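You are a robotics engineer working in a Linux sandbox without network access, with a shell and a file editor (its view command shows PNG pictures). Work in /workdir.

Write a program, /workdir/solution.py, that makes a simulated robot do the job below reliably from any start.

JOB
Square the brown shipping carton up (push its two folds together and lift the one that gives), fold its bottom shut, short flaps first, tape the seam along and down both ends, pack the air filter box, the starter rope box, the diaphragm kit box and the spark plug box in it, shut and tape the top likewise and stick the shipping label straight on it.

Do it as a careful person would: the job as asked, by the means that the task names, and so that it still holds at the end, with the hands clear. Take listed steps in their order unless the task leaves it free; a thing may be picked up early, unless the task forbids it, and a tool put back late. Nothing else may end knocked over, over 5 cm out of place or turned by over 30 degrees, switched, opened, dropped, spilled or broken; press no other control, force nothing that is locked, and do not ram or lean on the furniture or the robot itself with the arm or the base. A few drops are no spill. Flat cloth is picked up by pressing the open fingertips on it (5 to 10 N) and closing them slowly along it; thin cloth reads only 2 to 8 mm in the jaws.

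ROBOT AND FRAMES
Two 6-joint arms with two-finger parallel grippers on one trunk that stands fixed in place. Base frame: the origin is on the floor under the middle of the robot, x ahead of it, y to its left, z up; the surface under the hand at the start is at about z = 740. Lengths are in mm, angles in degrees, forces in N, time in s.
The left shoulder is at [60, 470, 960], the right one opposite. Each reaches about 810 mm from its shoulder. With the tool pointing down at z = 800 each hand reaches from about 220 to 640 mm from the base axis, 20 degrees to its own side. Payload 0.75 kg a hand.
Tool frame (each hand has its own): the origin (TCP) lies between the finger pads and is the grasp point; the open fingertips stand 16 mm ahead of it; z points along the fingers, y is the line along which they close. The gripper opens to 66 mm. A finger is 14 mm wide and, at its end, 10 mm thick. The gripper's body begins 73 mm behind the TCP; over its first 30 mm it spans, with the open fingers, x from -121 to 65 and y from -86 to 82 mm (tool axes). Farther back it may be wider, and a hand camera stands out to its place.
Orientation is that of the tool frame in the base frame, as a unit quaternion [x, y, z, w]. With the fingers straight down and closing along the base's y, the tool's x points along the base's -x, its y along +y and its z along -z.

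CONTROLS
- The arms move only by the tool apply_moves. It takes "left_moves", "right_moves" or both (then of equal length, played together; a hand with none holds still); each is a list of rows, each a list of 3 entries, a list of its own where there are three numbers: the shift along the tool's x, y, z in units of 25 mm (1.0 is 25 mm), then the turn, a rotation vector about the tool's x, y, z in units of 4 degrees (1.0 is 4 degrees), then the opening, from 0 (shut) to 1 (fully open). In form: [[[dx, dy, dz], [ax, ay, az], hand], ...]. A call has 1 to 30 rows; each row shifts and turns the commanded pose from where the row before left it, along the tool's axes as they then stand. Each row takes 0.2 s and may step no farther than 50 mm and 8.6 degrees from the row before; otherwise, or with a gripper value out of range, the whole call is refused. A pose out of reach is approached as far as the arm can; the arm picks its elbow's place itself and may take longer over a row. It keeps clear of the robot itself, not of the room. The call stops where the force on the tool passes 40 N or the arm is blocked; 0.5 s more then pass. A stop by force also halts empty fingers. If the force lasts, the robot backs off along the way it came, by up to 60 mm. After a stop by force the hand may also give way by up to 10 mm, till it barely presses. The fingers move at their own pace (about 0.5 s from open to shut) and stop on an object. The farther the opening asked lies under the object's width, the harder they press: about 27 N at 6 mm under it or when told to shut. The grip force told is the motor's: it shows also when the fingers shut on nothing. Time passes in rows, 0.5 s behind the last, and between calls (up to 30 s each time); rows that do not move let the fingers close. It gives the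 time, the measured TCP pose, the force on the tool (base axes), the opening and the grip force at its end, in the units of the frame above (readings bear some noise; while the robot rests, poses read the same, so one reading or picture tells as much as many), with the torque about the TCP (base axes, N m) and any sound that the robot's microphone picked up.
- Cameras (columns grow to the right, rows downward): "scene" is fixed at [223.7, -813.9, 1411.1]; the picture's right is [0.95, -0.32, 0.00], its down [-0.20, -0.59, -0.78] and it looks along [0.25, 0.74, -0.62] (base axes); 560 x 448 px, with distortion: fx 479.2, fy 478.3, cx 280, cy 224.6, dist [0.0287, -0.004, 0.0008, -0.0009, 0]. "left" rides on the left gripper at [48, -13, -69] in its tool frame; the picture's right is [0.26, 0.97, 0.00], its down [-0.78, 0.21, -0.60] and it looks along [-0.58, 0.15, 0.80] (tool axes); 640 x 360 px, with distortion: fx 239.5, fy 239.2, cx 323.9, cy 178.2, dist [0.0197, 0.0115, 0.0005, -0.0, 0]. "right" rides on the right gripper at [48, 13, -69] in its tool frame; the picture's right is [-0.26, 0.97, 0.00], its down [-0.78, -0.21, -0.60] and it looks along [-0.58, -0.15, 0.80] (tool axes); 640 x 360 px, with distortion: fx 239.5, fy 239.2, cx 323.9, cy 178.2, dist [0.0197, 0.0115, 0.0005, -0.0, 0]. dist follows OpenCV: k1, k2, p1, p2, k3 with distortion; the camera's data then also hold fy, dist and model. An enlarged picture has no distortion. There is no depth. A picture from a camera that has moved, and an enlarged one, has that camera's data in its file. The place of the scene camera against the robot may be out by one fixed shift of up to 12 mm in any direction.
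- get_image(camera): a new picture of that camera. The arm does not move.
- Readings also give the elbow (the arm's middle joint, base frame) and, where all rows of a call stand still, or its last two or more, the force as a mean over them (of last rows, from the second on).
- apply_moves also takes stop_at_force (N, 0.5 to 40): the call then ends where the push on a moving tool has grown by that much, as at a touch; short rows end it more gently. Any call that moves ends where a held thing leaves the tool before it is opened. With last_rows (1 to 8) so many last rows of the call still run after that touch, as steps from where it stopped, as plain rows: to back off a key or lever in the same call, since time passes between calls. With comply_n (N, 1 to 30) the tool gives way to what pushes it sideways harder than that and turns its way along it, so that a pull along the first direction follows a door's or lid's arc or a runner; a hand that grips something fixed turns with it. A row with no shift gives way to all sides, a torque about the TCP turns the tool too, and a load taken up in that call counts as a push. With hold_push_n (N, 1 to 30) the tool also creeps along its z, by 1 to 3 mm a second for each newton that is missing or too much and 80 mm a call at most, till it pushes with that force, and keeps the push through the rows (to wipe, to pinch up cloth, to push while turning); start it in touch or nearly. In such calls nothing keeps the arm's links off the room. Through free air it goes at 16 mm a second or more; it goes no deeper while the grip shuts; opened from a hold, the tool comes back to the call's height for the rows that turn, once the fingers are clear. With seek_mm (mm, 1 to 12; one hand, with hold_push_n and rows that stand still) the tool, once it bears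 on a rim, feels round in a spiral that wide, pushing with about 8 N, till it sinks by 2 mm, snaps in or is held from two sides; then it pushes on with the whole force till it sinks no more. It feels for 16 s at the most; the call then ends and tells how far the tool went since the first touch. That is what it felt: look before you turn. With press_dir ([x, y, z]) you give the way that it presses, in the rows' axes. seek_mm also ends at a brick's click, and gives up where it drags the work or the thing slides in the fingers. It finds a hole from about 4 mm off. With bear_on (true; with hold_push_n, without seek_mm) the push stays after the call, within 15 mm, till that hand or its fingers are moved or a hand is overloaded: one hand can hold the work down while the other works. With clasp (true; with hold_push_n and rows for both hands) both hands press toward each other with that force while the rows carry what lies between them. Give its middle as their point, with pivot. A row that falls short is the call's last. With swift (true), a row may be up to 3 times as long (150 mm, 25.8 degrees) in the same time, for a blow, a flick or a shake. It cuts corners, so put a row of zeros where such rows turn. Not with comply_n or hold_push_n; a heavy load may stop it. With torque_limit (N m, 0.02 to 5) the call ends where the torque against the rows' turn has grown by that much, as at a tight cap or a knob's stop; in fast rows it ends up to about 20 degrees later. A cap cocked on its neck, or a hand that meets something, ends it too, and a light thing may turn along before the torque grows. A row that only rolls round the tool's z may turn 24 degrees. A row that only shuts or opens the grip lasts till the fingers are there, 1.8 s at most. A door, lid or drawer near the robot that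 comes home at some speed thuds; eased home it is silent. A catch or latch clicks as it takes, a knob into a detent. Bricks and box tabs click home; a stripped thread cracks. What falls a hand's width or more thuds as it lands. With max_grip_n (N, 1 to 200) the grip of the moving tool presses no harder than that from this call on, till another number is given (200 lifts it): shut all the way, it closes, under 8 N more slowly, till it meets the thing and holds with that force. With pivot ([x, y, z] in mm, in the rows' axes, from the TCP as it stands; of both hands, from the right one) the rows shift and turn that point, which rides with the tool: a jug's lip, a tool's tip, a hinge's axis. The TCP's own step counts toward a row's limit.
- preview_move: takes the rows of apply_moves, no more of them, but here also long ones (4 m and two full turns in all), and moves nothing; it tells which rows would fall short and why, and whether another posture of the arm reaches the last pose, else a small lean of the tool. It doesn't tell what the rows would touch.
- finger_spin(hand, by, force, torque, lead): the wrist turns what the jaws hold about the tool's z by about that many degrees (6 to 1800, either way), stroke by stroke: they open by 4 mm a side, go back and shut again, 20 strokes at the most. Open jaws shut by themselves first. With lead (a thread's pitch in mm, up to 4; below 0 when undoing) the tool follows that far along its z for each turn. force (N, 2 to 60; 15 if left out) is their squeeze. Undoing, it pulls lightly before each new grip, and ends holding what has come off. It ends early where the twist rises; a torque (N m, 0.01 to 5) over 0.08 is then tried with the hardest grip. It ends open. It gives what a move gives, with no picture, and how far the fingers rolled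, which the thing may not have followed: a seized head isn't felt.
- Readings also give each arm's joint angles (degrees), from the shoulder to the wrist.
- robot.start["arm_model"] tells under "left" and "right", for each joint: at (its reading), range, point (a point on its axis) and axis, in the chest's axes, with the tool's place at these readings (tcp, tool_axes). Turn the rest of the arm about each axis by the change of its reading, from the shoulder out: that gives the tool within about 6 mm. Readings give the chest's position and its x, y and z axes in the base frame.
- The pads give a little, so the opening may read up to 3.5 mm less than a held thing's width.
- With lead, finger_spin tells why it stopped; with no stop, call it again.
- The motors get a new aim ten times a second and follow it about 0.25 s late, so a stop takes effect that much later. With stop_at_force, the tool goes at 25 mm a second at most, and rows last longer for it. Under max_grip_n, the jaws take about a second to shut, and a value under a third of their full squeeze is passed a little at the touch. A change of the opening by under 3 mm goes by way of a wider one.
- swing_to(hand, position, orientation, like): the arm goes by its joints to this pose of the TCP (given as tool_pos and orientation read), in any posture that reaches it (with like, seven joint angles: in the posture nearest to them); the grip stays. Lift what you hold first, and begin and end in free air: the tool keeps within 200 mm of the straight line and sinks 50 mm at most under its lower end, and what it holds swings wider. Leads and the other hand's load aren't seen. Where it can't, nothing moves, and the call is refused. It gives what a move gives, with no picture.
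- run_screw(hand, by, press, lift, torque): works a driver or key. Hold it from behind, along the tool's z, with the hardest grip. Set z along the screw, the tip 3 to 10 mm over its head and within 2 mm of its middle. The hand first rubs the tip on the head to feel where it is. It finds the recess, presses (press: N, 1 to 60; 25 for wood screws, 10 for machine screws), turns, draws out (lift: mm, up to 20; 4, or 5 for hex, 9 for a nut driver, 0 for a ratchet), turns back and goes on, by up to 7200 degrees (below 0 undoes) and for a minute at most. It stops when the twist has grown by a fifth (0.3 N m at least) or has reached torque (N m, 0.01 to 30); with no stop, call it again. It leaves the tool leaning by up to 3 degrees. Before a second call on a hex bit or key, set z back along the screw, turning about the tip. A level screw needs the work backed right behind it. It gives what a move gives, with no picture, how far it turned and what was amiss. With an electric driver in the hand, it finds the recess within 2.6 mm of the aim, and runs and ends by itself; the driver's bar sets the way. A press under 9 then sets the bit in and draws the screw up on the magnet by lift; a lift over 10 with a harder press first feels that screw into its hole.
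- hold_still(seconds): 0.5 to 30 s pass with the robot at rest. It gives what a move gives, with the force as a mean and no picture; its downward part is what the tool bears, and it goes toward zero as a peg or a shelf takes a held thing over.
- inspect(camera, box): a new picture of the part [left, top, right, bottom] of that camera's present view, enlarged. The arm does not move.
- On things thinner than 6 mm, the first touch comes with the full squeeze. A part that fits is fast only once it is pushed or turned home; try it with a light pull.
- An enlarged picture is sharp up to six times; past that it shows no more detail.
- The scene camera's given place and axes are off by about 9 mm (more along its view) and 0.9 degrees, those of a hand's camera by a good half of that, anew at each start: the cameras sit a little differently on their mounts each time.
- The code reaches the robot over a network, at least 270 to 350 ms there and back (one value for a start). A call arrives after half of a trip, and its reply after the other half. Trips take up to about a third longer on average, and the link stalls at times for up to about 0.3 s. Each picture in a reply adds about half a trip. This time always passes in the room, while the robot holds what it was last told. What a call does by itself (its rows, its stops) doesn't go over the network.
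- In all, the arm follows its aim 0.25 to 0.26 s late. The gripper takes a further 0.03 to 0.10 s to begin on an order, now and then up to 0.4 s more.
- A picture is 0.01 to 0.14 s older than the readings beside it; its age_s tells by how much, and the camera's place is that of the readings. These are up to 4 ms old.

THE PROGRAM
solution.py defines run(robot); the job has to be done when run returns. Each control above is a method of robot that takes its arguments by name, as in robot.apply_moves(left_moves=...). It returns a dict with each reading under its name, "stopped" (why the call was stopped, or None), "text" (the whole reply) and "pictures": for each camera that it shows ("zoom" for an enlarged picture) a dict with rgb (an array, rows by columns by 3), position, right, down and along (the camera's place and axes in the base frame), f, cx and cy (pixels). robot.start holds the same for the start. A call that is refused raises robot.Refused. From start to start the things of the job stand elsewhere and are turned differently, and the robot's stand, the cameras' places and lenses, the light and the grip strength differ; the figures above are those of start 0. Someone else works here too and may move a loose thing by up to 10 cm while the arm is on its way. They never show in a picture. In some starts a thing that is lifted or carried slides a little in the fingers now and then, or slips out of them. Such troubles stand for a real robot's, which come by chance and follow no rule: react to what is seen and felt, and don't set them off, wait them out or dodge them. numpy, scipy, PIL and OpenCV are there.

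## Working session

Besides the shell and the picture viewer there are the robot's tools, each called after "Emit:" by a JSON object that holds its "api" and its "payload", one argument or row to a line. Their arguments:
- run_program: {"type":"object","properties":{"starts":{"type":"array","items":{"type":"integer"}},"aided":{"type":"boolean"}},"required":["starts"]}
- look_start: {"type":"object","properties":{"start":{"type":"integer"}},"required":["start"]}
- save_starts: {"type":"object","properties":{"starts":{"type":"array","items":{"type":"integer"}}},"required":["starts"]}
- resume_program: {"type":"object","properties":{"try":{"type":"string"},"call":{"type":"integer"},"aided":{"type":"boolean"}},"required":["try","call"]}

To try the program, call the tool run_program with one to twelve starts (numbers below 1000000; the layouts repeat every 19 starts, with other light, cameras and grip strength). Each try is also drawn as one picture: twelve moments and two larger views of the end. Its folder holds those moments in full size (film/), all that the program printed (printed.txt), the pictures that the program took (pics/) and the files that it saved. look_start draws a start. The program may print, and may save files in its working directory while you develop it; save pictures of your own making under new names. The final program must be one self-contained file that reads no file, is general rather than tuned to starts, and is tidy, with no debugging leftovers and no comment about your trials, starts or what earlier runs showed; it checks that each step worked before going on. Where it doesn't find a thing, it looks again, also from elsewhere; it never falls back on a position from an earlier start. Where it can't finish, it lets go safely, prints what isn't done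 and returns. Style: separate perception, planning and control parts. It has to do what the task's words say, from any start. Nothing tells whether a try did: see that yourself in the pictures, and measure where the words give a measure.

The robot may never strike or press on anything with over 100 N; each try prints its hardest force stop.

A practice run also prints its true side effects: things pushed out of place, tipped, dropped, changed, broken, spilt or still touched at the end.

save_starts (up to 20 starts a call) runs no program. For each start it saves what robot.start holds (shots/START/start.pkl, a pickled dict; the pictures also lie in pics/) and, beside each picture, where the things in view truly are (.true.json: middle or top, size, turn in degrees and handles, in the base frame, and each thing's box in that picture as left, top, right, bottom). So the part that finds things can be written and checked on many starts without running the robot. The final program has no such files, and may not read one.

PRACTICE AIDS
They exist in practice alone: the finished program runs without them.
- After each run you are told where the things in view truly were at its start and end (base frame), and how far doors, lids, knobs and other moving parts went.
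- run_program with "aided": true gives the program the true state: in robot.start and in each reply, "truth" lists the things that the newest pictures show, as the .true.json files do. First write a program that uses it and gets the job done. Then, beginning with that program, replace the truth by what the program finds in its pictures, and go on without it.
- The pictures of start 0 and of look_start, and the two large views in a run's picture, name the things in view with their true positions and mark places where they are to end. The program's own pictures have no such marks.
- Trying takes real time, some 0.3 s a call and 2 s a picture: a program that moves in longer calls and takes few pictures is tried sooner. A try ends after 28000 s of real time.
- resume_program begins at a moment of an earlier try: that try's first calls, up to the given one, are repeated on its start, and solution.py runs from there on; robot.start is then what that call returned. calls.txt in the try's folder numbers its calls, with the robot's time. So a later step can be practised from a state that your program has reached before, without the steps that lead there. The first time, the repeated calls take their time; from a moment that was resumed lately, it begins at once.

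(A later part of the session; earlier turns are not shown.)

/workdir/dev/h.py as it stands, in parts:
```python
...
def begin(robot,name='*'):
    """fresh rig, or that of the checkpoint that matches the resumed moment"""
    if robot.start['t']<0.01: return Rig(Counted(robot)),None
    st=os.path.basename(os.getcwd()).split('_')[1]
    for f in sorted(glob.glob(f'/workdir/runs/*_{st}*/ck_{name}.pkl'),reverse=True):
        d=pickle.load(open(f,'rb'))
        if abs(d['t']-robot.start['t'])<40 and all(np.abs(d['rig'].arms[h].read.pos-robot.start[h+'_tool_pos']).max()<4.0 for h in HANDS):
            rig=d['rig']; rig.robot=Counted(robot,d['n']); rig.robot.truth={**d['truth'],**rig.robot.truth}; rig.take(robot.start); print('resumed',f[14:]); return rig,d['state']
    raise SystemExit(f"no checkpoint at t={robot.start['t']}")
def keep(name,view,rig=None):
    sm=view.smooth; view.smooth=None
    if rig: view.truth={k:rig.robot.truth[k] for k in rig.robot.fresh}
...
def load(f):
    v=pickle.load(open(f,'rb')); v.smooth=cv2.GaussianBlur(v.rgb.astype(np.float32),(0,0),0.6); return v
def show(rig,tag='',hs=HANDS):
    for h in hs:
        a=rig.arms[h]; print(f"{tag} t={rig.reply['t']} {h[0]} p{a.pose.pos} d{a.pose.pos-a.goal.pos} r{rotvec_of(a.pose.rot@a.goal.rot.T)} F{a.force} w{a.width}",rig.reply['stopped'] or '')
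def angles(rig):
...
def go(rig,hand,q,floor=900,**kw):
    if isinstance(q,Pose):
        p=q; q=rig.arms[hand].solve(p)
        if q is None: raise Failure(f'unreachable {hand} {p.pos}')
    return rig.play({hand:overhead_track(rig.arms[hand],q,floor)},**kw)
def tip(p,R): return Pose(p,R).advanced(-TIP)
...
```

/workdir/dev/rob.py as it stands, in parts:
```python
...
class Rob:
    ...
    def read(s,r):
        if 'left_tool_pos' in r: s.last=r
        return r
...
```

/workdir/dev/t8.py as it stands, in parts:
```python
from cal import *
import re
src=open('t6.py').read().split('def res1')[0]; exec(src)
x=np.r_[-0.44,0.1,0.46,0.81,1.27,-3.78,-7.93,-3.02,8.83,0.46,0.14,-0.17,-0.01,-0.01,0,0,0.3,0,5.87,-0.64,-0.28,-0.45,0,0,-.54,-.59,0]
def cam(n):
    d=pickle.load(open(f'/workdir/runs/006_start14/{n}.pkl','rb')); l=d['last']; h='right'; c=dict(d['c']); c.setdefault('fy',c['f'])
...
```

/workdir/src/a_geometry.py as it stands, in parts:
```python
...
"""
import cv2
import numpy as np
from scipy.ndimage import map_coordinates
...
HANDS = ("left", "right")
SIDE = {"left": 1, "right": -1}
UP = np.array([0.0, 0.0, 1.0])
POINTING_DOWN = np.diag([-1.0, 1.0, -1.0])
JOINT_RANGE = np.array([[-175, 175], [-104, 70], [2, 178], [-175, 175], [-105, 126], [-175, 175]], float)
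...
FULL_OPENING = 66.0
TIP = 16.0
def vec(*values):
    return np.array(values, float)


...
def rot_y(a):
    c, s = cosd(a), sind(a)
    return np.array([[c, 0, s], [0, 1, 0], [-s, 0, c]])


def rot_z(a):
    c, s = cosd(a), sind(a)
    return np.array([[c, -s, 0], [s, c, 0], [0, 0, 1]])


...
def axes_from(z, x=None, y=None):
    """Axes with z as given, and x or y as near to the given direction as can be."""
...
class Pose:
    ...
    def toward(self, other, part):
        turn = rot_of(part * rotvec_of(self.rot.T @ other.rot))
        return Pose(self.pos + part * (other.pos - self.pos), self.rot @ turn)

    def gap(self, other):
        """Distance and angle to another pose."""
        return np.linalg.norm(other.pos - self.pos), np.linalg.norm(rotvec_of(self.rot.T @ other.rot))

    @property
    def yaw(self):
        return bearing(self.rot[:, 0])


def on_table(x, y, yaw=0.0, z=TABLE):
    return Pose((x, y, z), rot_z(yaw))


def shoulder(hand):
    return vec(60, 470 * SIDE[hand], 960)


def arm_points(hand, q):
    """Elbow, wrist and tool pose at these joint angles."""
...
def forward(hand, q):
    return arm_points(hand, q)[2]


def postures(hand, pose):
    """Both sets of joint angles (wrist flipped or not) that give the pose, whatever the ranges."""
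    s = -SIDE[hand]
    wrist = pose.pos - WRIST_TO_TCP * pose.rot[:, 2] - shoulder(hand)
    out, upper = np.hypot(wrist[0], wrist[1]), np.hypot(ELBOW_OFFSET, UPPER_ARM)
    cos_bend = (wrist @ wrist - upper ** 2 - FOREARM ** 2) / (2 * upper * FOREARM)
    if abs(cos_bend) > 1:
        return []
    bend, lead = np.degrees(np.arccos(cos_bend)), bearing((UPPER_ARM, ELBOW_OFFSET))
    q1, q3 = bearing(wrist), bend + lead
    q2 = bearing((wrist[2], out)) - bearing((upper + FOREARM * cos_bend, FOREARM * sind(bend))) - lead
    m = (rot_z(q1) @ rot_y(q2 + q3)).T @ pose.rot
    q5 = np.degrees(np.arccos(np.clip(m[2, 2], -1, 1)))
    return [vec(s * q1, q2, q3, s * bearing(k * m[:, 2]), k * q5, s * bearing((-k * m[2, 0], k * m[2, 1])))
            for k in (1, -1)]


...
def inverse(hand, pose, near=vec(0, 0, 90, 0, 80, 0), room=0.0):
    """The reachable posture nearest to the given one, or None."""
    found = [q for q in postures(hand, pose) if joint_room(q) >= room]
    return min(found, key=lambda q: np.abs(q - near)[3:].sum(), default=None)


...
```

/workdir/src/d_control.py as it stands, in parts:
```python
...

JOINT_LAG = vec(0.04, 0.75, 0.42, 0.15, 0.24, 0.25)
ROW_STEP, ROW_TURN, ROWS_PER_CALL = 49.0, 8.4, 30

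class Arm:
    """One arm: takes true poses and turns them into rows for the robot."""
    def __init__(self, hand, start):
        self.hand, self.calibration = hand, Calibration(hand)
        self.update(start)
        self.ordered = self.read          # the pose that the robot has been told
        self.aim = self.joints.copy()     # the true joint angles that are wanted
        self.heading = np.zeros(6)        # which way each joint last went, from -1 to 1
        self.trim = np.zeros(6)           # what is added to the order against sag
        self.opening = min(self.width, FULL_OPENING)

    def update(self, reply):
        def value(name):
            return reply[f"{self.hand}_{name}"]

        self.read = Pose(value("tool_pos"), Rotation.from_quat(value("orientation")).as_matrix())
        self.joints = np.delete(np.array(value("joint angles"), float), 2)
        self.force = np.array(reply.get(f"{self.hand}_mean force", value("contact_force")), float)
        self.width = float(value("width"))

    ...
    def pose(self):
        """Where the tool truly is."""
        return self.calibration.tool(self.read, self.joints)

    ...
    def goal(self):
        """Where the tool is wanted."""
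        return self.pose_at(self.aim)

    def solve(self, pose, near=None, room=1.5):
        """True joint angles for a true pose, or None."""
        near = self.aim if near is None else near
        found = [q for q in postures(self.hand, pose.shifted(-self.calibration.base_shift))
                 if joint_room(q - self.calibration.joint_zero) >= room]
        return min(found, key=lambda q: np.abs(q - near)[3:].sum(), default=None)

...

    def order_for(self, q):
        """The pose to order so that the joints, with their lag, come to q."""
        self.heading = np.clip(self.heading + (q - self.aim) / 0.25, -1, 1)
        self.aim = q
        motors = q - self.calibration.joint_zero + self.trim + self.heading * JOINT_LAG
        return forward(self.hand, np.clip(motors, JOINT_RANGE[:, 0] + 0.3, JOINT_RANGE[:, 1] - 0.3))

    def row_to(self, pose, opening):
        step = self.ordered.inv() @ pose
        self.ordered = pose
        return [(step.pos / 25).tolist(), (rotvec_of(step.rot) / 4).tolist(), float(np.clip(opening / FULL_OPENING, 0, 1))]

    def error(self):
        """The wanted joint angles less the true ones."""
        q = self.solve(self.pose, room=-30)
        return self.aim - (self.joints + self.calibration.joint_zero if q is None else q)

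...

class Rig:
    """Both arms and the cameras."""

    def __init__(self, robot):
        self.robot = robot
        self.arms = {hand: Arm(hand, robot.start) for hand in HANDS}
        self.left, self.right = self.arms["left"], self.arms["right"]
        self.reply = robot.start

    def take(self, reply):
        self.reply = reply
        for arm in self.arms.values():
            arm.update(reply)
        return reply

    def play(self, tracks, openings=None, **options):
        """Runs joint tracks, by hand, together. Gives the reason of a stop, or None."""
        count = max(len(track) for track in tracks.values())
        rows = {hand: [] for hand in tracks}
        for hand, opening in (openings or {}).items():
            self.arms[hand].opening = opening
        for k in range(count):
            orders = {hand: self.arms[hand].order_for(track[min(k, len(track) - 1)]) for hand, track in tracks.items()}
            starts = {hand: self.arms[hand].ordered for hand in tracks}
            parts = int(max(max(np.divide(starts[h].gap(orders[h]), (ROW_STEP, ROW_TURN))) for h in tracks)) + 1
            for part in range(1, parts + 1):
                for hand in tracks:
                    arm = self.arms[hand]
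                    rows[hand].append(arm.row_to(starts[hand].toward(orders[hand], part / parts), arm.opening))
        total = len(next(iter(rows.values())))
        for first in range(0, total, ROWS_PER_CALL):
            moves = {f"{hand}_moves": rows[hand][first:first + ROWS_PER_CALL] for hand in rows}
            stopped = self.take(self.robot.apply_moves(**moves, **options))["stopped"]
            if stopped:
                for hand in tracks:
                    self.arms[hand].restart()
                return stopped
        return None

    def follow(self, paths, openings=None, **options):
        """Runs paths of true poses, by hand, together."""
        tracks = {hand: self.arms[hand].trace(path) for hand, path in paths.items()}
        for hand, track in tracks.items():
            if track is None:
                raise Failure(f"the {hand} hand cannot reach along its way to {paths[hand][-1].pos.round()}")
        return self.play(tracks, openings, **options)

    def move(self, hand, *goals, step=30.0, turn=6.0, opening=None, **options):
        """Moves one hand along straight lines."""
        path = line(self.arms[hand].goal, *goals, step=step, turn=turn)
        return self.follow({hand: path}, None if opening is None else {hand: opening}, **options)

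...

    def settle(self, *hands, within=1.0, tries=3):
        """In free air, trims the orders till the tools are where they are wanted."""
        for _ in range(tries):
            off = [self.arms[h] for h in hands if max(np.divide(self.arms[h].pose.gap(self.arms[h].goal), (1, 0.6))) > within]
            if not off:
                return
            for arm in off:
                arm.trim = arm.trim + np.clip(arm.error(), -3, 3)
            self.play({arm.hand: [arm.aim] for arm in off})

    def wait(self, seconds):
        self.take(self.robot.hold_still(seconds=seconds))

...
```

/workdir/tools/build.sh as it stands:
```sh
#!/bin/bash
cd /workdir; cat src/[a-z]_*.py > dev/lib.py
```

```bash
cd /workdir; python3 - <<'EOF'
s=open('src/a_geometry.py').read()
s=s.replace('''def postures(hand, pose):''','''def joint_axes(hand, q):
    """A point on each joint's axis, and the axes."""
    s = -SIDE[hand]
    elbow, wrist, tool = arm_points(hand, q)
    across = rot_z(s * q[0])[:, 1]
    fore = rot_z(s * q[0]) @ rot_y(q[1] + q[2]) @ rot_z(s * q[3])
    return (np.array([shoulder(hand), shoulder(hand), elbow, wrist, wrist, wrist]),
            np.array([s * UP, across, across, s * fore[:, 2], fore[:, 1], s * tool.rot[:, 2]]))


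def joint_torques(hand, q, point, force):
    """The joints' torques (N m) that a force at that point makes."""
    origins, axes = joint_axes(hand, q)
    return (np.cross(point - origins, force) * axes).sum(1) / 1000


def postures(hand, pose):''')
open('src/a_geometry.py','w').write(s)
s=open('src/d_control.py').read()
s=s.replace('''JOINT_LAG = vec(0.04, 0.75, 0.42, 0.15, 0.24, 0.25)
''','''# The joints' stiffness (N m a degree), their friction (degrees), and the sag and added friction
# (degrees) that come with each metre of the arm's overhang.
STIFFNESS = np.radians(vec(43, 265, 227, 10.4, 37, 10.4))
FRICTION = vec(0.17, 0.12, 0.34, 0.2, 0.22, 0.19)
SAG, LOAD_FRICTION = vec(0, 1.22, 0.85, 2.72, 1.35, 0), vec(0, 0.77, 0.24, 0, 0, 0)
''')
a=s.index('        self.ordered = self.read          #'); b=s.index('    def update(')
s=s[:a]+'''        self.ordered = self.read          # the pose that the robot has been told
        self.aim = self.joints.copy()     # the true joint angles that are wanted
        self.lean = np.zeros(6)           # the share of each joint's friction that the order makes up for
        self.trim = np.zeros(6)           # what the order adds for sag that the model misses
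        self.push = None                  # a force to exert: the point in tool axes, and the force
        self.opening = min(self.width, FULL_OPENING)

'''+s[b:]
a=s.index('    def order_for('); b=s.index('    def row_to(')
s=s[:a]+'''    def order_for(self, q, last):
        """The pose to order so that the joints, with their sag and friction, go from last to q."""
        self.lean = np.where(np.abs(q - last) > 0.1, np.sign(q - last), self.lean)
        self.aim = q
        elbow, wrist, tool = arm_points(self.hand, q)
        overhang = sum(joint_torques(self.hand, q, point, weight * UP) * (np.arange(6) < count)
                       for point, weight, count in ((elbow, 0.8, 2), (wrist, 1.0, 3), (tool.pos, 0.7, 6)))
        motors = q - self.calibration.joint_zero + self.trim + SAG * overhang
        motors += self.lean * (FRICTION + LOAD_FRICTION * np.abs(overhang))
        if self.push is not None:
            motors += joint_torques(self.hand, q, tool @ self.push[0], self.push[1]) / STIFFNESS
        return forward(self.hand, np.clip(motors, JOINT_RANGE[:, 0] + 0.3, JOINT_RANGE[:, 1] - 0.3))

'''+s[b:]
a=s.index('    def error('); b=s.index('class Rig')
s=s[:a]+'''    @property
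    def stand(self):
        """The true joint angles."""
        q = self.solve(self.pose, self.joints, room=-30)
        return self.joints + self.calibration.joint_zero if q is None else q

    def stopped_between(self, first, second):
        """After a stop the robot's order lies on the row's line, as far along as the tool got."""
        way = second.pos - first.pos
        self.ordered = first.toward(second, (self.read.pos - first.pos) @ way / (way @ way + 1e-6))
        self.aim = self.stand


'''+s[b:]
a=s.index('    def play('); b=s.index('    def follow(')
s=s[:a]+'''    def play(self, tracks, openings=None, **options):
        """Runs joint tracks, by hand, together. Gives the reason of a stop, or None."""
        for hand, opening in (openings or {}).items():
            self.arms[hand].opening = opening
        arms = [self.arms[hand] for hand in tracks]
        orders = {arm: [arm.ordered] for arm in arms}
        last = {arm: arm.stand for arm in arms}
        for k in range(max(len(track) for track in tracks.values())):
            ends = {}
            for arm in arms:
                q = tracks[arm.hand][min(k, len(tracks[arm.hand]) - 1)]
                ends[arm] = arm.order_for(q, last[arm])
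                last[arm] = np.where(np.abs(q - last[arm]) > 0.1, q, last[arm])
            parts = int(max(max(np.divide(orders[arm][-1].gap(ends[arm]), (ROW_STEP, ROW_TURN))) for arm in arms)) + 1
            for arm in arms:
                orders[arm] += [orders[arm][-1].toward(ends[arm], part / parts) for part in range(1, parts + 1)]
        for first in range(0, len(orders[arms[0]]) - 1, ROWS_PER_CALL):
            moves = {f"{arm.hand}_moves": [arm.row_to(pose) for pose in orders[arm][first + 1:first + 1 + ROWS_PER_CALL]]
                     for arm in arms}
            stopped = self.take(self.robot.apply_moves(**moves, **options))["stopped"]
            if stopped:
                row = re.search(r"row (\\d+)", stopped)
                for arm in arms:
                    k = min(first + (int(row.group(1)) if row else ROWS_PER_CALL), len(orders[arm]) - 1)
                    arm.stopped_between(*orders[arm][k - 1:k + 1])
                return stopped
        return None

    def anchor(self, hand):
        """In free air, tells the robot its present order outright, since rows only tell changes."""
        arm = self.arms[hand]
        self.take(self.robot.swing_to(hand=hand, position=arm.ordered.pos.tolist(), like=np.insert(arm.joints, 2, 0).tolist(),
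                                      orientation=Rotation.from_matrix(arm.ordered.rot).as_quat().tolist()))

'''+s[b:]
s=s.replace("def row_to(self, pose, opening):","def row_to(self, pose):").replace("np.clip(opening / FULL_OPENING","np.clip(self.opening / FULL_OPENING")
a=s.index('    def settle('); b=s.index('    def wait(')
s=s[:a]+'''    def settle(self, *hands, within=1.5, tries=3):
        """In free air, trims the orders till the tools are where they are wanted."""
        for _ in range(tries):
            off = [self.arms[h] for h in hands if max(np.divide(self.arms[h].pose.gap(self.arms[h].goal), (1, 0.5))) > within]
            if not off:
                return
            for arm in off:
                arm.trim = arm.trim + 0.6 * np.clip(arm.aim - arm.stand, -3, 3)
            self.play({arm.hand: [arm.aim] for arm in off})

'''+s[b:]
open('src/d_control.py','w').write(s)
s=open('src/a_geometry.py').read().replace('import cv2\n','import re\n\nimport cv2\n'); open('src/a_geometry.py','w').write(s)
s=open('dev/h.py').read()
s=s.replace("rig=d['rig']; rig.robot","rig=d['rig']\n            for a in rig.arms.values():\n                for k,v in vars(Arm(a.hand,robot.start)).items(): a.__dict__.setdefault(k,v)\n            rig.robot")
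open('dev/h.py','w').write(s)
EOF
tools/build.sh
cat > solution.py <<'EOF'
import sys; sys.path.insert(0,'/workdir/dev')
from h import *
def run(robot):
    rig,st=begin(robot,'cal'); rs=np.random.RandomState(1); D=[]
    for h in HANDS: rig.anchor(h)
    a=rig.right
    for R,p in ((POINTING_DOWN,(400,-100,752)),(axes_from((0,1,-1.2),x=(0,-1,0)),(400,-100,752)),(axes_from((1,0,-1.5),x=(0,1,0)),(330,-100,752))):
        go(rig,'right',tip(vec(*p)+UP*25,R),780,openings={'right':0}); show(rig,'a',['right']); rig.settle('right'); show(rig,'s',['right'])
        rig.move('right',tip(p,R),step=15); show(rig,'d',['right'])
        for k in range(12):
            F=vec(*rs.uniform(-4,4,2),-rs.uniform(10,16)) if k else vec(0,0,-12); a.push=(vec(0,0,TIP),F)
            rig.play({'right':[a.aim]*3}); D.append((inverse('right',a.ordered,a.joints),inverse('right',a.read,a.joints),a.force,np.array(rig.reply['right_moment']),F))
            if k<4: print('   ',F,a.force,a.pose.pos-a.goal.pos)
        a.push=None; rig.move('right',tip(vec(*p)+UP*40,R),step=15); show(rig,'u',['right'])
    pickle.dump(D,open('D.pkl','wb'))
EOF
```

```text
(no output)
```

Emit:
{"api": "resume_program", "payload": {
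  "try": "008_start14",
  "call": 39
}}

```text
start 14: the program ran to its end; ended at 175 s after 49 calls; force stops 0; side effects: none; picture: runs/013_start14/film.png
truly, at the start (base frame, mm): brown shipping carton middle [405.0, 55.0, 742.0], turned -90.0 degrees; air filter box middle [289.0, 320.0, 757.0], turned -90.0 degrees; brown shipping carton inside top [360.0, 55.0, 818.0], turned -90.0 degrees; starter rope box middle [523.0, 217.0, 755.0], turned -177.0 degrees; diaphragm kit box middle [615.0, 103.0, 751.0], turned -94.0 degrees; spark plug box middle [427.0, 308.0, 753.0], turned 22.0 degrees; shipping label middle [605.0, -170.0, 815.0], turned -90.0 degrees; brown shipping carton back bottom flap middle [316.0, -95.0, 751.0], turned to 0.0 degrees (shut 90.0, open 0.0); brown shipping carton back wall middle [405.0, -95.0, 751.0], turned to 178.0 degrees (shut 90.0, open 0.0); brown shipping carton back top flap middle [494.0, -95.0, 751.0], turned to 0.0 degrees (shut 90.0, open 0.0); brown shipping carton front bottom flap middle [316.0, 55.0, 742.0], turned to 0.0 degrees (shut 90.0, open 0.0); brown shipping carton left bottom flap middle [320.0, 90.0, 748.0], turned to 0.0 degrees (shut 90.0, open 0.0); brown shipping carton left wall middle [405.0, 90.0, 748.0], turned to 2.0 degrees (shut 90.0, open 0.0); brown shipping carton front top flap middle [494.0, 55.0, 742.0], turned to 0.0 degrees (shut 90.0, open 0.0); brown shipping carton left top flap middle [490.0, 90.0, 748.0], turned to 0.0 degrees (shut 90.0, open 0.0); red tape gun middle [449.0, -346.0, 769.0], turned 10.0 degrees
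truly, at the end (base frame, mm): brown shipping carton middle [411.0, 44.0, 742.0], turned -87.0 degrees; air filter box middle [289.0, 320.0, 757.0], turned -90.0 degrees; brown shipping carton inside top [367.0, 42.0, 818.0], turned -87.0 degrees; starter rope box middle [523.0, 217.0, 755.0], turned -177.0 degrees; diaphragm kit box middle [615.0, 103.0, 751.0], turned -94.0 degrees; spark plug box middle [427.0, 308.0, 753.0], turned 22.0 degrees; shipping label middle [605.0, -170.0, 815.0], turned -90.0 degrees; brown shipping carton back bottom flap middle [331.0, -110.0, 751.0], turned to 0.4 degrees (shut 90.0, open 0.0); brown shipping carton back wall middle [420.0, -105.0, 751.0], turned to 178.0 degrees (shut 90.0, open 0.0); brown shipping carton front bottom flap middle [323.0, 39.0, 742.0], turned to 0.1 degrees (shut 90.0, open 0.0); brown shipping carton back top flap middle [508.0, -100.0, 751.0], turned to 0.0 degrees (shut 90.0, open 0.0); brown shipping carton left bottom flap middle [325.0, 75.0, 748.0], turned to 0.0 degrees (shut 90.0, open 0.0); brown shipping carton left wall middle [409.0, 79.0, 748.0], turned to 2.0 degrees (shut 90.0, open 0.0); brown shipping carton front top flap middle [500.0, 49.0, 742.0], turned to 0.0 degrees (shut 90.0, open 0.0); brown shipping carton left top flap middle [494.0, 84.0, 748.0], turned to 0.0 degrees (shut 90.0, open 0.0); red tape gun middle [449.0, -346.0, 769.0], turned 10.0 degrees
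truly, parts that move: brown shipping carton back bottom flap turns from 90 (shut) to 0 (open) degrees: 0 at the start, 0 to 0.4 on the way, 0.4 at the end; brown shipping carton back wall turns from 90 (shut) to 0 (open) degrees: 178 at the start, 178 to 178 on the way, 178 at the end; brown shipping carton back top flap turns from 90 (shut) to 0 (open) degrees: 0 at the start, 0 to 0 on the way, 0 at the end; brown shipping carton front bottom flap turns from 90 (shut) to 0 (open) degrees: 0 at the start, 0 to 0.1 on the way, 0.1 at the end; brown shipping carton left bottom flap turns from 90 (shut) to 0 (open) degrees: 0 at the start, 0 to 0 on the way, 0 at the end; brown shipping carton left wall turns from 90 (shut) to 0 (open) degrees: 2 at the start, 2 to 2 on the way, 2 at the end; brown shipping carton front top flap turns from 90 (shut) to 0 (open) degrees: 0 at the start, 0 to 0 on the way, 0 at the end; brown shipping carton left top flap turns from 90 (shut) to 0 (open) degrees: 0 at the start, 0 to 0 on the way, 0 at the end
resumed 008_start14/ck_cal.pkl
a t=103.8 r p[398.4 -98.4 792.5] d[-1.6  1.6 -0.5] r[ 0.  -0.2  0.1] F[-4.2 -4.5  1.3] w0.0 
s t=104.8 r p[ 400.7 -101.2  792.9] d[ 0.7 -1.2 -0.1] r[-0.2  0.1  0.2] F[-4.  -5.4  0.6] w0.0 
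d t=106.0 r p[ 400.4 -101.2  767.5] d[ 0.4 -1.2 -0.5] r[-0.1  0.2 -0.3] F[0.4 0.1 1.7] w0.0 
    [  0.   0. -12.] [ 2.7  2.8 15.2] [ 0.  -1.5 -3.2]
    [ -0.7   1.8 -10. ] [-0.2 -1.4  0.6] [-7.9  4.5 -2. ]
    [ -1.6  -2.8 -10.6] [0.1 1.2 0.1] [ 1.7 -8.5 -1.9]
    [ -2.5  -1.2 -12.4] [1.3 0.1 1.2] [-7.6  0.3 -2. ]
u t=124.6 r p[ 401.2 -101.8  808.6] d[ 1.2 -1.8  0.6] r[ 0.   0.  -0.3] F[-0.1  0.4 -2.8] w0.0 
a t=129.5 r p[ 402.4 -112.3  789.5] d[ 2.4 -2.   0.2] r[ 0.  -0.5 -0.3] F[ 0.8 -0.1  1.6] w0.0 
s t=130.5 r p[ 399.5 -110.6  789. ] d[-0.5 -0.3 -0.3] r[-0.1 -0.1 -0.1] F[-3.8 -2.   2.1] w0.0 
d t=131.7 r p[ 400.5 -108.5  765.7] d[0.5 1.7 1.4] r[0.1 0.2 0.3] F[-3.4 -3.6  4.6] w0.0 
    [  0.   0. -12.] [ 2.   3.7 20.5] [0.6 2.2 0.6]
    [  0.3   1.5 -11.9] [ 4.4  4.6 18.3] [0.5 2.3 0.7]
    [  1.5   2.7 -10.1] [ 0.1  0.6 15.7] [0.7 2.2 0.8]
    [  2.    3.9 -14.5] [ 0.2  1.  20.4] [0.6 2.2 0.7]
u t=150.1 r p[ 402.5 -111.1  805.8] d[ 2.5 -0.8  1.5] r[ 0.1 -0.1 -0.3] F[ 4.8  2.9 -3.2] w0.0 
a t=156.6 r p[320.6 -98.9 790. ] d[-0.5  1.1 -0.3] r[ 0.4 -0.2  0.1] F[-0.6 -0.7  1.2] w0.0 
s t=156.6 r p[320.6 -98.9 790. ] d[-0.5  1.1 -0.3] r[ 0.4 -0.2  0.1] F[-0.6 -0.7  1.2] w0.0 
d t=157.8 r p[322.7 -98.9 767.1] d[1.6 1.1 1.8] r[ 0.5 -0.3 -0.4] F[-2.8 -4.3  5.9] w0.0 
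    [  0.   0. -12.] [ 4.9  3.9 17.3] [ 0.3  0.5 -0.2]
    [  1.3   0.1 -15.7] [ 5.2  5.1 19.7] [ 0.2  0.3 -0.3]
    [  0.7   3.2 -10.8] [ 5.5  5.2 18.9] [ 0.2  0.3 -0.4]
    [ -2.9   2.5 -12.4] [ 5.2  3.7 18.9] [ 0.2  0.3 -0.4]
u t=174.9 r p[ 341.9 -118.9  805.6] d[ 20.8 -18.9   0.3] r[-1.3 -0.8 -3.3] F[ 2.4  3.3 -3.7] w0.0
```

```bash
cd /workdir; sed -n '1,200p' runs/013_start14/log.txt | sed 's/L\[[^]]*\] F\[[^]]*\] w[0-9.]*//' | cut -c1-330 | grep -v "^   .*room" | head -70; sed -n 2p runs/013_start14/log.txt
```

```text
#40 swing_to {'hand': 'left', 'position': [339.6810604036937, 480.70555525854337, 1045.8643883308591], 'like': [-2.2, -15.5, 0.0, 109.8, 0.5, 85.1, -2.0], 'orientation': [-0.0024351277966382996, 0.9999632500549458, 0.0015795562286472552, 0.008066826779142314]} rows=[] t=98.9  R[338.8, -480.6, 1042.9] F[0.5, 0.5, -0.4] w65.9 stop
#41 swing_to {'hand': 'right', 'position': [339.6810604036937, -480.70555525854337, 1045.8643883308591], 'like': [-2.8, -15.5, 0.0, 109.7, 0.9, 85.1, -2.6], 'orientation': [0.0024351277966383057, 0.9999632500549458, -0.001579556228647239, 0.008066826779142314]} rows=[] t=99.9  R[338.8, -481.1, 1042.9] F[-1.4, -0.5, -0.3] w65.9 s
#42 apply_moves {} rows=[15] t=103.8  R[398.5, -89.2, 794.9] F[-4.2, -4.5, 1.3] w0.0 stop=None
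   right joints allow a turn about the tool's z of: [120.0, -220.0]
#43 apply_moves {} rows=[1] t=104.8  R[400.8, -92.1, 795.3] F[-4.0, -5.4, 0.6] w0.0 stop=None
   right joints allow a turn about the tool's z of: [120.0, -220.0]
#44 apply_moves {} rows=[2] t=106.0  R[400.5, -92.0, 769.8] F[0.4, 0.1, 1.7] w0.0 stop=None
   right joints allow a turn about the tool's z of: [120.0, -220.0]
#45 apply_moves {} rows=[3] t=107.4  R[400.2, -92.3, 767.1] F[2.9, 3.0, 16.1] w0.0 stop=None
   right joints allow a turn about the tool's z of: [120.0, -220.0]
#46 apply_moves {} rows=[3] t=108.8  R[392.2, -86.4, 768.2] F[0.6, -0.7, 0.2] w0.0 stop=None
   right joints allow a turn about the tool's z of: [120.0, -220.0]
#47 apply_moves {} rows=[3] t=110.2  R[402.0, -99.3, 768.3] F[0.4, 0.3, -0.2] w0.0 stop=None
   right joints allow a turn about the tool's z of: [120.0, -220.0]
#48 apply_moves {} rows=[3] t=111.7  R[392.5, -90.6, 768.2] F[1.8, 0.0, 0.9] w0.0 stop=None
   right joints allow a turn about the tool's z of: [120.0, -220.0]
#49 apply_moves {} rows=[3] t=113.1  R[402.5, -95.5, 767.6] F[0.9, 2.5, 0.7] w0.0 stop=None
   right joints allow a turn about the tool's z of: [120.0, -220.0]
#50 apply_moves {} rows=[3] t=114.6  R[374.0, -68.6, 769.8] F[-3.8, -3.3, -0.7] w0.0 stop=None
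   right joints allow a turn about the tool's z of: [120.0, -220.0]
#51 apply_moves {} rows=[4] t=116.2  R[400.6, -94.8, 767.5] F[1.2, 4.1, 3.3] w0.0 stop=None
   right joints allow a turn about the tool's z of: [120.0, -220.0]
#52 apply_moves {} rows=[3] t=117.6  R[397.0, -98.1, 767.6] F[1.9, 0.7, 2.0] w0.0 stop=None
   right joints allow a turn about the tool's z of: [120.0, -220.0]
#53 apply_moves {} rows=[3] t=119.0  R[423.2, -115.5, 769.4] F[-4.3, -3.9, 2.3] w0.0 stop=None
   right joints allow a turn about the tool's z of: [120.0, -220.0]
#54 apply_moves {} rows=[3] t=120.4  R[403.8, -89.0, 769.5] F[0.4, 0.1, -1.2] w0.0 stop=None
   right joints allow a turn about the tool's z of: [120.0, -220.0]
#55 apply_moves {} rows=[3] t=121.8  R[391.1, -93.9, 767.6] F[2.9, 1.9, 2.0] w0.0 stop=None
   right joints allow a turn about the tool's z of: [120.0, -220.0]
#56 apply_moves {} rows=[3] t=123.2  R[390.3, -92.0, 767.3] F[0.0, -1.6, 6.2] w0.0 stop=None
   right joints allow a turn about the tool's z of: [120.0, -220.0]
#57 apply_moves {} rows=[3] t=124.6  R[401.3, -92.7, 811.1] F[-0.1, 0.4, -2.8] w0.0 stop=None
   right joints allow a turn about the tool's z of: [120.0, -220.0]
#58 apply_moves {} rows=[19] t=129.5  R[394.1, -105.1, 792.0] F[0.8, -0.1, 1.6] w0.0 stop=None
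   right joints allow a turn about the tool's z of: [100.0, -240.0]
#59 apply_moves {} rows=[1] t=130.5  R[391.2, -103.5, 791.5] F[-3.8, -2.0, 2.1] w0.0 stop=None
   right joints allow a turn about the tool's z of: [100.0, -240.0]
#60 apply_moves {} rows=[2] t=131.7  R[392.2, -101.1, 768.4] F[-3.4, -3.6, 4.6] w0.0 stop=None
   right joints allow a turn about the tool's z of: [110.0, -240.0]
#61 apply_moves {} rows=[3] t=133.1  R[392.3, -100.6, 767.5] F[1.7, 4.1, 20.4] w0.0 stop=None
   right joints allow a turn about the tool's z of: [110.0, -240.0]
#62 apply_moves {} rows=[3] t=134.5  R[392.2, -100.5, 767.6] F[4.7, 5.1, 18.4] w0.0 stop=None
   right joints allow a turn about the tool's z of: [110.0, -240.0]
#63 apply_moves {} rows=[3] t=135.9  R[392.4, -100.6, 767.7] F[0.3, 0.2, 16.4] w0.0 stop=None
   right joints allow a turn about the tool's z of: [110.0, -240.0]
#64 apply_moves {} rows=[3] t=137.3  R[392.3, -100.6, 767.6] F[1.2, 1.3, 21.4] w0.0 stop=None
   right joints allow a turn about the tool's z of: [110.0, -240.0]
#65 apply_moves {} rows=[3] t=138.7  R[391.8, -100.6, 767.8] F[6.9, 2.2, 14.5] w0.0 stop=None
   right joints allow a turn about the tool's z of: [110.0, -240.0]
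#66 apply_moves {} rows=[3] t=140.1  R[391.2, -101.0, 767.8] F[3.0, 0.4, 16.4] w0.0 stop=None
   right joints allow a turn about the tool's z of: [110.0, -240.0]
#67 apply_moves {} rows=[3] t=141.5  R[389.7, -103.2, 767.4] F[3.3, 8.1, 18.8] w0.0 stop=None
   right joints allow a turn about the tool's z of: [110.0, -240.0]
#68 apply_moves {} rows=[3] t=142.9  R[389.8, -103.3, 767.3] F[-2.6, 4.4, 24.2] w0.0 stop=None
   right joints allow a turn about the tool's z of: [110.0, -240.0]
#69 apply_moves {} rows=[3] t=144.3  R[389.7, -103.4, 767.2] F[0.1, 9.5, 24.5] w0.0 stop=None
   right joints allow a turn about the tool's z of: [110.0, -240.0]
#70 apply_moves {} rows=[3] t=145.7  R[389.4, -102.9, 767.4] F[6.1, 3.4, 22.3] w0.0 stop=None
   right joints allow a turn about the tool's z of: [110.0, -240.0]
#71 apply_moves {} rows=[3] t=147.1  R[389.2, -103.2, 767.4] F[7.6, 6.7, 21.4] w0.0 stop=None
   right joints allow a turn about the tool's z of: [110.0, -240.0]
#72 apply_moves {} rows=[3] t=148.5  R[389.4, -104.3, 767.3] F[-0.2, 9.5, 25.9] w0.0 stop=None
   right joints allow a turn about the tool's z of: [110.0, -240.0]
#73 apply_moves {} rows=[4] t=150.1  R[394.1, -104.2, 808.2] F[4.8, 2.9, -3.2] w0.0 stop=None
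   right joints allow a turn about the tool's z of: [100.0, -250.0]
#74 apply_moves {} rows=[27] t=156.6  R[318.0, -95.3, 794.0] F[-0.6, -0.7, 1.2] w0.0 stop=None
   right joints allow a turn about the tool's z of: [40.0, -200.0]
#75 apply_moves {} rows=[2] t=157.8  R[320.3, -95.0, 771.1] F[-2.8, -4.3, 5.9] w0.0 stop=None
   right joints allow a turn about the tool's z of: [40.0, -200.0]
#41 swing_to {'hand': 'right', 'position': [339.6810604036937, -480.70555525854337, 1045.8643883308591], 'like': [-2.8, -15.5, 0.0, 109.7, 0.9, 85.1, -2.6], 'orientation': [0.0024351277966383057, 0.9999632500549458, -0.001579556228647239, 0.008066826779142314]} rows=[] t=99.9 L[338.3, 481.0, 1042.5] F[-1.7, 0.3, -0.8] w66.0 R[338.8, -481.1, 1042.9] F[-1.4, -0.5, -0.3] w65.9 stop=None
```

```bash
cd /workdir; cat > dev/t16.py <<'EOF'
from h import *
np.set_printoptions(precision=2)
D=pickle.load(open('/workdir/runs/013_start14/D.pkl','rb'))
for c,m,F,M,W in D:
    o,a=joint_axes('right',m); p=forward('right',m).pos
    T=joint_torques('right',m,p,F)+a@M
    print(W.round(0),'c-m',c-m,'tau',-T)
EOF
cd dev; python3 t16.py; grep -v "room\|allow" ../runs/013_start14/log.txt | tail -14 | sed 's/L\[[^]]*\] F\[[^]]*\] w[0-9.]*//'
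```

```text
[  0.   0. -12.] c-m [ 0.14  0.76  0.4  -0.2   0.46 -0.13] tau [ 0.12  8.39  5.22  0.01  0.77 -0.02]
[ -1.   2. -10.] c-m [ 0.61 -1.4  -0.33  0.04 -0.24  0.01] tau [ 0.35 -0.06 -0.41  0.2  -0.37  0.02]
[ -2.  -3. -11.] c-m [-0.2  -1.04 -0.13 -0.39  0.05  0.07] tau [-0.32  0.35  0.48 -0.18  0.28 -0.03]
[ -3.  -1. -12.] c-m [ 0.3  -0.94  0.06  0.39 -0.27 -0.3 ] tau [0.46 0.71 0.58 0.23 0.13 0.01]
[  0.  -1. -14.] c-m [-0.45 -0.88 -0.17 -0.12  0.04 -0.27] tau [-0.34  0.85  1.08 -0.19  0.43 -0.02]
[ -2.   3. -10.] c-m [-0.11 -1.34 -0.06  0.25 -0.51  0.18] tau [-0.11 -0.63 -1.3   0.04 -0.67  0.05]
[  1.  -1. -13.] c-m [-1.35 -0.85  0.28 -0.4   0.03  0.14] tau [-1.6   3.24  3.06 -0.58  1.18  0.  ]
[ -3.  -2. -15.] c-m [ 0.38 -0.47 -0.13  0.41  0.48  0.05] tau [0.29 2.33 2.13 0.13 0.82 0.03]
[  4.  -1. -14.] c-m [ 0.06 -0.72 -0.48 -0.09 -0.59 -0.07] tau [-0.3  -0.12 -1.5  -0.2  -1.12 -0.01]
[  3.   3. -11.] c-m [ 0.16 -1.26 -0.88  0.04  0.    0.22] tau [-0.21 -0.6  -0.77  0.   -0.45  0.03]
[ -4.  -3. -15.] c-m [ 0.27 -0.44  0.06  0.22  0.36  0.12] tau [0.17 1.53 1.38 0.1  0.52 0.01]
[ -3.  -1. -16.] c-m [ 0.7  -0.42 -0.24  0.29 -0.17  0.16] tau [ 0.74  2.48  1.22  0.35 -0.07  0.05]
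[  0.   0. -12.] c-m [-0.39  1.15  1.23 -2.49  0.63  0.38] tau [-0.35 10.75  6.76 -1.96  1.04 -0.15]
[  0.   2. -12.] c-m [-0.23  1.14  1.1  -1.52 -0.03  0.66] tau [-0.03 10.18  7.18 -1.72  0.58  0.09]
[  1.   3. -10.] c-m [-0.2   0.83  0.77 -0.47  0.18  0.09] tau [-0.2   7.75  4.18 -1.03  0.87  0.05]
[  2.   4. -14.] c-m [-0.02  1.33  0.87 -1.17  0.3  -0.36] tau [-0.25 10.11  5.55 -1.53  1.23 -0.03]
[ -2.   2. -11.] c-m [ 1.13  1.12  1.   -1.6  -0.84  0.32] tau [ 1.8   8.9   6.87 -1.63 -0.49 -0.03]
[ -0.   3. -12.] c-m [ 0.89  1.22  0.91 -0.72 -0.34 -0.22] tau [ 1.03  9.    5.99 -1.47  0.12  0.01]
[ -2.  -3. -10.] c-m [-1.18  1.36  1.31 -1.63  0.3  -0.47] tau [-1.35 10.79  7.8  -2.29  0.87 -0.11]
[  1.  -2. -12.] c-m [-2.45  1.41  1.   -1.14  1.11 -0.23] tau [-3.   11.47  6.13 -1.85  2.35  0.03]
[ -0.  -4. -13.] c-m [-2.41  1.78  1.29 -2.45  0.73 -0.31] tau [-3.14 13.    8.47 -2.63  1.96 -0.11]
[ -3.   1. -14.] c-m [ 0.84  1.85  1.39 -1.54 -0.44  0.28] tau [ 1.13 12.37  8.72 -2.05  0.04  0.06]
[ -3.  -1. -14.] c-m [ 0.41  1.9   1.54 -1.98 -0.26  0.55] tau [ 0.78 12.35  9.44 -2.23 -0.22  0.08]
[ -1.  -4. -13.] c-m [-2.07  1.83  1.46 -1.54  0.76 -0.51] tau [-2.96 13.29  8.82 -2.73  1.63 -0.11]
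[  0.   0. -12.] c-m [ 0.41  1.19  0.84  2.1   0.23 -0.06] tau [0.68 8.83 6.2  1.91 0.29 0.08]
[  1.   0. -16.] c-m [ 0.17  1.51  1.02  2.05 -0.   -0.4 ] tau [ 0.51 10.12  7.23  2.08  0.17  0.04]
[  1.   3. -11.] c-m [ 1.56  0.91  0.4  -0.08  0.6  -0.77] tau [ 0.73  9.75  7.07  2.03  0.33 -0.02]
[ -3.   2. -12.] c-m [ 3.04  1.15  0.71  2.68  0.91 -0.77] tau [ 1.03  9.41  6.41  1.91  0.62 -0.01]
[ -3.   3. -12.] c-m [ 3.35  1.13  0.58  1.96  1.03 -0.38] tau [ 0.67  9.67  7.12  1.99  0.24 -0.03]
[  2.   2. -15.] c-m [ 0.43  1.4   0.67  1.37  0.63 -0.6 ] tau [-2.66  9.8   6.53  1.14 -0.72 -0.15]
[  1.   2. -12.] c-m [ 0.86  1.08  0.33  1.57  0.6  -1.38] tau [-3.09  8.89  5.3   0.79 -0.43 -0.14]
[ -2.   3. -13.] c-m [ 2.75  1.09  0.52  2.42  1.28 -0.74] tau [ 0.2   9.74  6.32  1.78  0.35 -0.02]
[  4.   1. -14.] c-m [ 0.42  1.17  0.31  1.26  0.35 -0.28] tau [-3.4   8.51  5.66  0.91 -0.92 -0.06]
[ -3.   4. -13.] c-m [4.74 1.32 0.33 2.31 1.45 0.3 ] tau [1.98 9.67 6.29 2.21 1.03 0.09]
[  1.  -1. -11.] c-m [ 1.22  1.24  0.46  1.67  0.41 -0.07] tau [-2.44  8.49  6.38  1.35 -0.89 -0.02]
[  3.   1. -10.] c-m [ 0.93  0.78 -0.63  0.75  1.03 -0.15] tau [-2.29  6.41  1.76  0.18  0.62 -0.02]
#75 apply_moves {} rows=[2] t=157.8  R[320.3, -95.0, 771.1] F[-2.8, -4.3, 5.9] w0.0 stop=None
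#76 apply_moves {} rows=[3] t=159.2  R[319.0, -95.8, 768.9] F[5.1, 3.3, 17.7] w0.0 stop=None
#77 apply_moves {} rows=[3] t=160.6  R[318.9, -96.0, 768.8] F[5.9, 5.6, 18.9] w0.0 stop=None
#78 apply_moves {} rows=[3] t=161.6  R[318.9, -96.0, 768.7] F[5.5, 5.2, 18.9] w0.0 stop=None
#79 apply_moves {} rows=[3] t=162.6  R[318.9, -96.0, 768.7] F[5.2, 3.7, 18.9] w0.0 stop=None
#80 apply_moves {} rows=[3] t=163.7  R[318.9, -96.0, 768.7] F[5.5, 5.5, 18.6] w0.0 stop=None
#81 apply_moves {} rows=[3] t=165.1  R[319.4, -97.3, 768.9] F[-3.1, 6.2, 19.5] w0.0 stop=None
#82 apply_moves {} rows=[3] t=166.5  R[319.5, -97.3, 769.0] F[-5.7, 3.8, 19.8] w0.0 stop=None
#83 apply_moves {} rows=[3] t=167.9  R[319.5, -97.0, 768.8] F[3.3, 2.3, 19.7] w0.0 stop=None
#84 apply_moves {} rows=[3] t=169.3  R[327.5, -103.4, 768.9] F[-4.9, 6.6, 17.3] w0.0 stop=None
#85 apply_moves {} rows=[3] t=170.7  R[325.8, -103.5, 768.8] F[6.9, 0.6, 20.1] w0.0 stop=None
#86 apply_moves {} rows=[3] t=172.1  R[326.4, -105.8, 769.1] F[-0.6, 6.3, 15.9] w0.0 stop=None
#87 apply_moves {} rows=[3] t=173.5  R[332.1, -107.8, 769.4] F[-8.6, -1.4, 15.0] w0.0 stop=None
#88 apply_moves {} rows=[3] t=174.9  R[339.5, -115.3, 809.7] F[2.4, 3.3, -3.7] w0.0 stop=None
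```

```bash
cd /workdir; cat >> dev/t16.py <<'EOF'
print()
X=np.array([d[0]-d[1] for d in D[:26]]); T=np.array([-(joint_torques('right',d[1],forward('right',d[1]).pos,d[2])+joint_axes('right',d[1])[1]@d[3]) for d in D[:26]])
g=np.arange(26)//12
for j in range(6):
    A=np.c_[X[:,j],g==0,g==1,g==2]; x=np.linalg.lstsq(A,T[:,j],rcond=None)[0]; print(j,x,(A@x-T[:,j]).std())
print(D[26][1],D[26][0])
EOF
cd dev; python3 t16.py | tail -7; cd ..; cat > solution.py <<'EOF'
import sys; sys.path.insert(0,'/workdir/dev')
from h import *
def run(robot):
    D=pickle.load(open('/workdir/runs/013_start14/D.pkl','rb'))
    a=Arm('right',robot.start); a.ordered=forward('right',D[25][0]); a.opening=0
    rows=[a.row_to(forward('right',D[26][0])) for k in range(3)]; print(rows)
    print(robot.preview_move(right_moves=rows)['text'])
    r=robot.apply_moves(right_moves=rows); print(robot.start['t'],r['text'],list(r))
EOF
```

```text
0 [ 1.29 -0.12  0.06  0.23] 0.19293503882533594
1 [4.09 4.61 5.07 3.97] 0.7958644717756238
2 [4.85 1.59 1.56 2.19] 0.9041673917145182
3 [ 0.6  -0.03 -1.01  0.75] 0.247888137350585
4 [1.49 0.17 0.57 0.06] 0.3032746445975228
5 [ 0.11  0.01 -0.02  0.09] 0.04826476822805011
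[ 68.27  34.6  107.83 124.12 -38.1   29.56] [ 69.82  35.51 108.24 124.04 -37.5   28.79]
```

Emit:
{"api": "resume_program", "payload": {
  "try": "013_start14",
  "call": 77
}}

```text
start 14: the program ran to its end; ended at 161 s after 2 calls; force stops 0; side effects: parcel back bottom is still touched; picture: runs/014_start14/film.png
truly, at the start (base frame, mm): brown shipping carton middle [405.0, 55.0, 742.0], turned -90.0 degrees; air filter box middle [289.0, 320.0, 757.0], turned -90.0 degrees; brown shipping carton inside top [360.0, 55.0, 818.0], turned -90.0 degrees; starter rope box middle [523.0, 217.0, 755.0], turned -177.0 degrees; diaphragm kit box middle [615.0, 103.0, 751.0], turned -94.0 degrees; spark plug box middle [427.0, 308.0, 753.0], turned 22.0 degrees; shipping label middle [605.0, -170.0, 815.0], turned -90.0 degrees; brown shipping carton back bottom flap middle [316.0, -95.0, 751.0], turned to 0.0 degrees (shut 90.0, open 0.0); brown shipping carton back wall middle [405.0, -95.0, 751.0], turned to 178.0 degrees (shut 90.0, open 0.0); brown shipping carton back top flap middle [494.0, -95.0, 751.0], turned to 0.0 degrees (shut 90.0, open 0.0); brown shipping carton front bottom flap middle [316.0, 55.0, 742.0], turned to 0.0 degrees (shut 90.0, open 0.0); brown shipping carton left bottom flap middle [320.0, 90.0, 748.0], turned to 0.0 degrees (shut 90.0, open 0.0); brown shipping carton left wall middle [405.0, 90.0, 748.0], turned to 2.0 degrees (shut 90.0, open 0.0); brown shipping carton front top flap middle [494.0, 55.0, 742.0], turned to 0.0 degrees (shut 90.0, open 0.0); brown shipping carton left top flap middle [490.0, 90.0, 748.0], turned to 0.0 degrees (shut 90.0, open 0.0); red tape gun middle [449.0,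 -346.0, 769.0], turned 10.0 degrees
truly, at the end (base frame, mm): brown shipping carton middle [416.0, 52.0, 746.0], turned -95.0 degrees; air filter box middle [289.0, 320.0, 757.0], turned -90.0 degrees; brown shipping carton inside top [372.0, 53.0, 822.0], turned -95.0 degrees; starter rope box middle [523.0, 217.0, 755.0], turned -177.0 degrees; diaphragm kit box middle [615.0, 103.0, 751.0], turned -94.0 degrees; spark plug box middle [427.0, 308.0, 753.0], turned 22.0 degrees; shipping label middle [605.0, -170.0, 815.0], turned -90.0 degrees; brown shipping carton back bottom flap middle [314.0, -90.0, 749.0], turned to 0.4 degrees (shut 90.0, open 0.0); brown shipping carton back wall middle [403.0, -98.0, 749.0], turned to 178.0 degrees (shut 90.0, open 0.0); brown shipping carton front bottom flap middle [328.0, 60.0, 745.0], turned to 0.0 degrees (shut 90.0, open 0.0); brown shipping carton back top flap middle [491.0, -106.0, 750.0], turned to 0.0 degrees (shut 90.0, open 0.0); brown shipping carton left bottom flap middle [335.0, 94.0, 753.0], turned to 0.0 degrees (shut 90.0, open 0.0); brown shipping carton left wall middle [419.0, 86.0, 753.0], turned to 2.0 degrees (shut 90.0, open 0.0); brown shipping carton front top flap middle [505.0, 44.0, 746.0], turned to 0.0 degrees (shut 90.0, open 0.0); brown shipping carton left top flap middle [504.0, 79.0, 753.0], turned to 0.0 degrees (shut 90.0, open 0.0); red tape gun middle [449.0, -346.0, 769.0], turned 10.0 degrees
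truly, parts that move: brown shipping carton back bottom flap turns from 90 (shut) to 0 (open) degrees: 0 at the start, 0 to 0.4 on the way, 0.4 at the end; brown shipping carton back wall turns from 90 (shut) to 0 (open) degrees: 178 at the start, 178 to 178 on the way, 178 at the end; brown shipping carton back top flap turns from 90 (shut) to 0 (open) degrees: 0 at the start, 0 to 0 on the way, 0 at the end; brown shipping carton front bottom flap turns from 90 (shut) to 0 (open) degrees: 0 at the start, 0 to 0 on the way, 0 at the end; brown shipping carton left bottom flap turns from 90 (shut) to 0 (open) degrees: 0 at the start, 0 to 0 on the way, 0 at the end; brown shipping carton left wall turns from 90 (shut) to 0 (open) degrees: 2 at the start, 2 to 2 on the way, 2 at the end; brown shipping carton front top flap turns from 90 (shut) to 0 (open) degrees: 0 at the start, 0 to 0 on the way, 0 at the end; brown shipping carton left top flap turns from 90 (shut) to 0 (open) degrees: 0 at the start, 0 to 0 on the way, 0 at the end
[[[0.6236722891777003, -0.017138067995892924, -0.39043630961400594], [-0.31662851249814844, 0.7352276376321467, -0.629265337979201], 0.0], [[0.0, 0.0, 0.0], [0.0, 0.0, 0.0], 0.0], [[0.0, 0.0, 0.0], [0.0, 0.0, 0.0], 0.0]]
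right hand would fall short: row 1 (row 1: the arm would meet the robot's body; short by 14.0 mm and 3.0 degrees; no clear posture reaches the last pose from here; it does with the tool turned by [1.0, 15.0, 1.0] degrees about the base axes)
159.1 t: 160.5
left_tool_pos: [339.1, 480.8, 1042.5]
left_orientation: [-0.002, 1.0, 0.002, 0.002]
left_contact_force: [-0.3, -0.5, -0.7]
left_moment: [0.0, -0.01, -0.03]
left_width: 66.0
left_finger_force: 0.1
left_joint angles: [-2.1, -15.1, 0.0, 109.5, -0.2, 85.4, -1.9]
left_elbow: [41.1, 468.8, 1264.9]
right_tool_pos: [318.9, -96.2, 768.3]
right_orientation: [0.712, 0.641, 0.213, 0.191]
right_contact_force: [4.6, 5.1, 20.6]
right_moment: [0.03, -0.07, -0.13]
right_width: 0.1
right_finger_force: 25.9
right_joint angles: [68.2, 34.6, 0.0, 107.8, 124.4, -38.0, 29.3]
right_elbow: [140.1, -264.7, 1172.7]
right hand out of reach, approached as far as the arm can: row 1 (row 1: the arm would meet the robot's body; short by 14.0 mm and 3.0 degrees)
right joints allow a turn about the tool's z of: [0.0, -10.0]
chest position: [-0.0, -0.0, 960.1]
chest axes: [[1.0, 0.0, 0.0002], [0.0, 1.0, -0.0001], [-0.0002, 0.0001, 1.0]] ['stopped', 'text', 't', 'left_tool_pos', 'left_orientation', 'left_contact_force', 'left_moment', 'left_width', 'left_finger_force', 'left_joint angles', 'left_elbow', 'right_tool_pos', 'right_orientation', 'right_contact_force', 'right_moment', 'right_width', 'right_finger_force', 'right_joint angles', 'right_elbow', 'right hand out of reach, approached as far as the arm can', "right joints allow a turn about the tool's z of", 'chest position', 'chest axes', 'pictures']
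```

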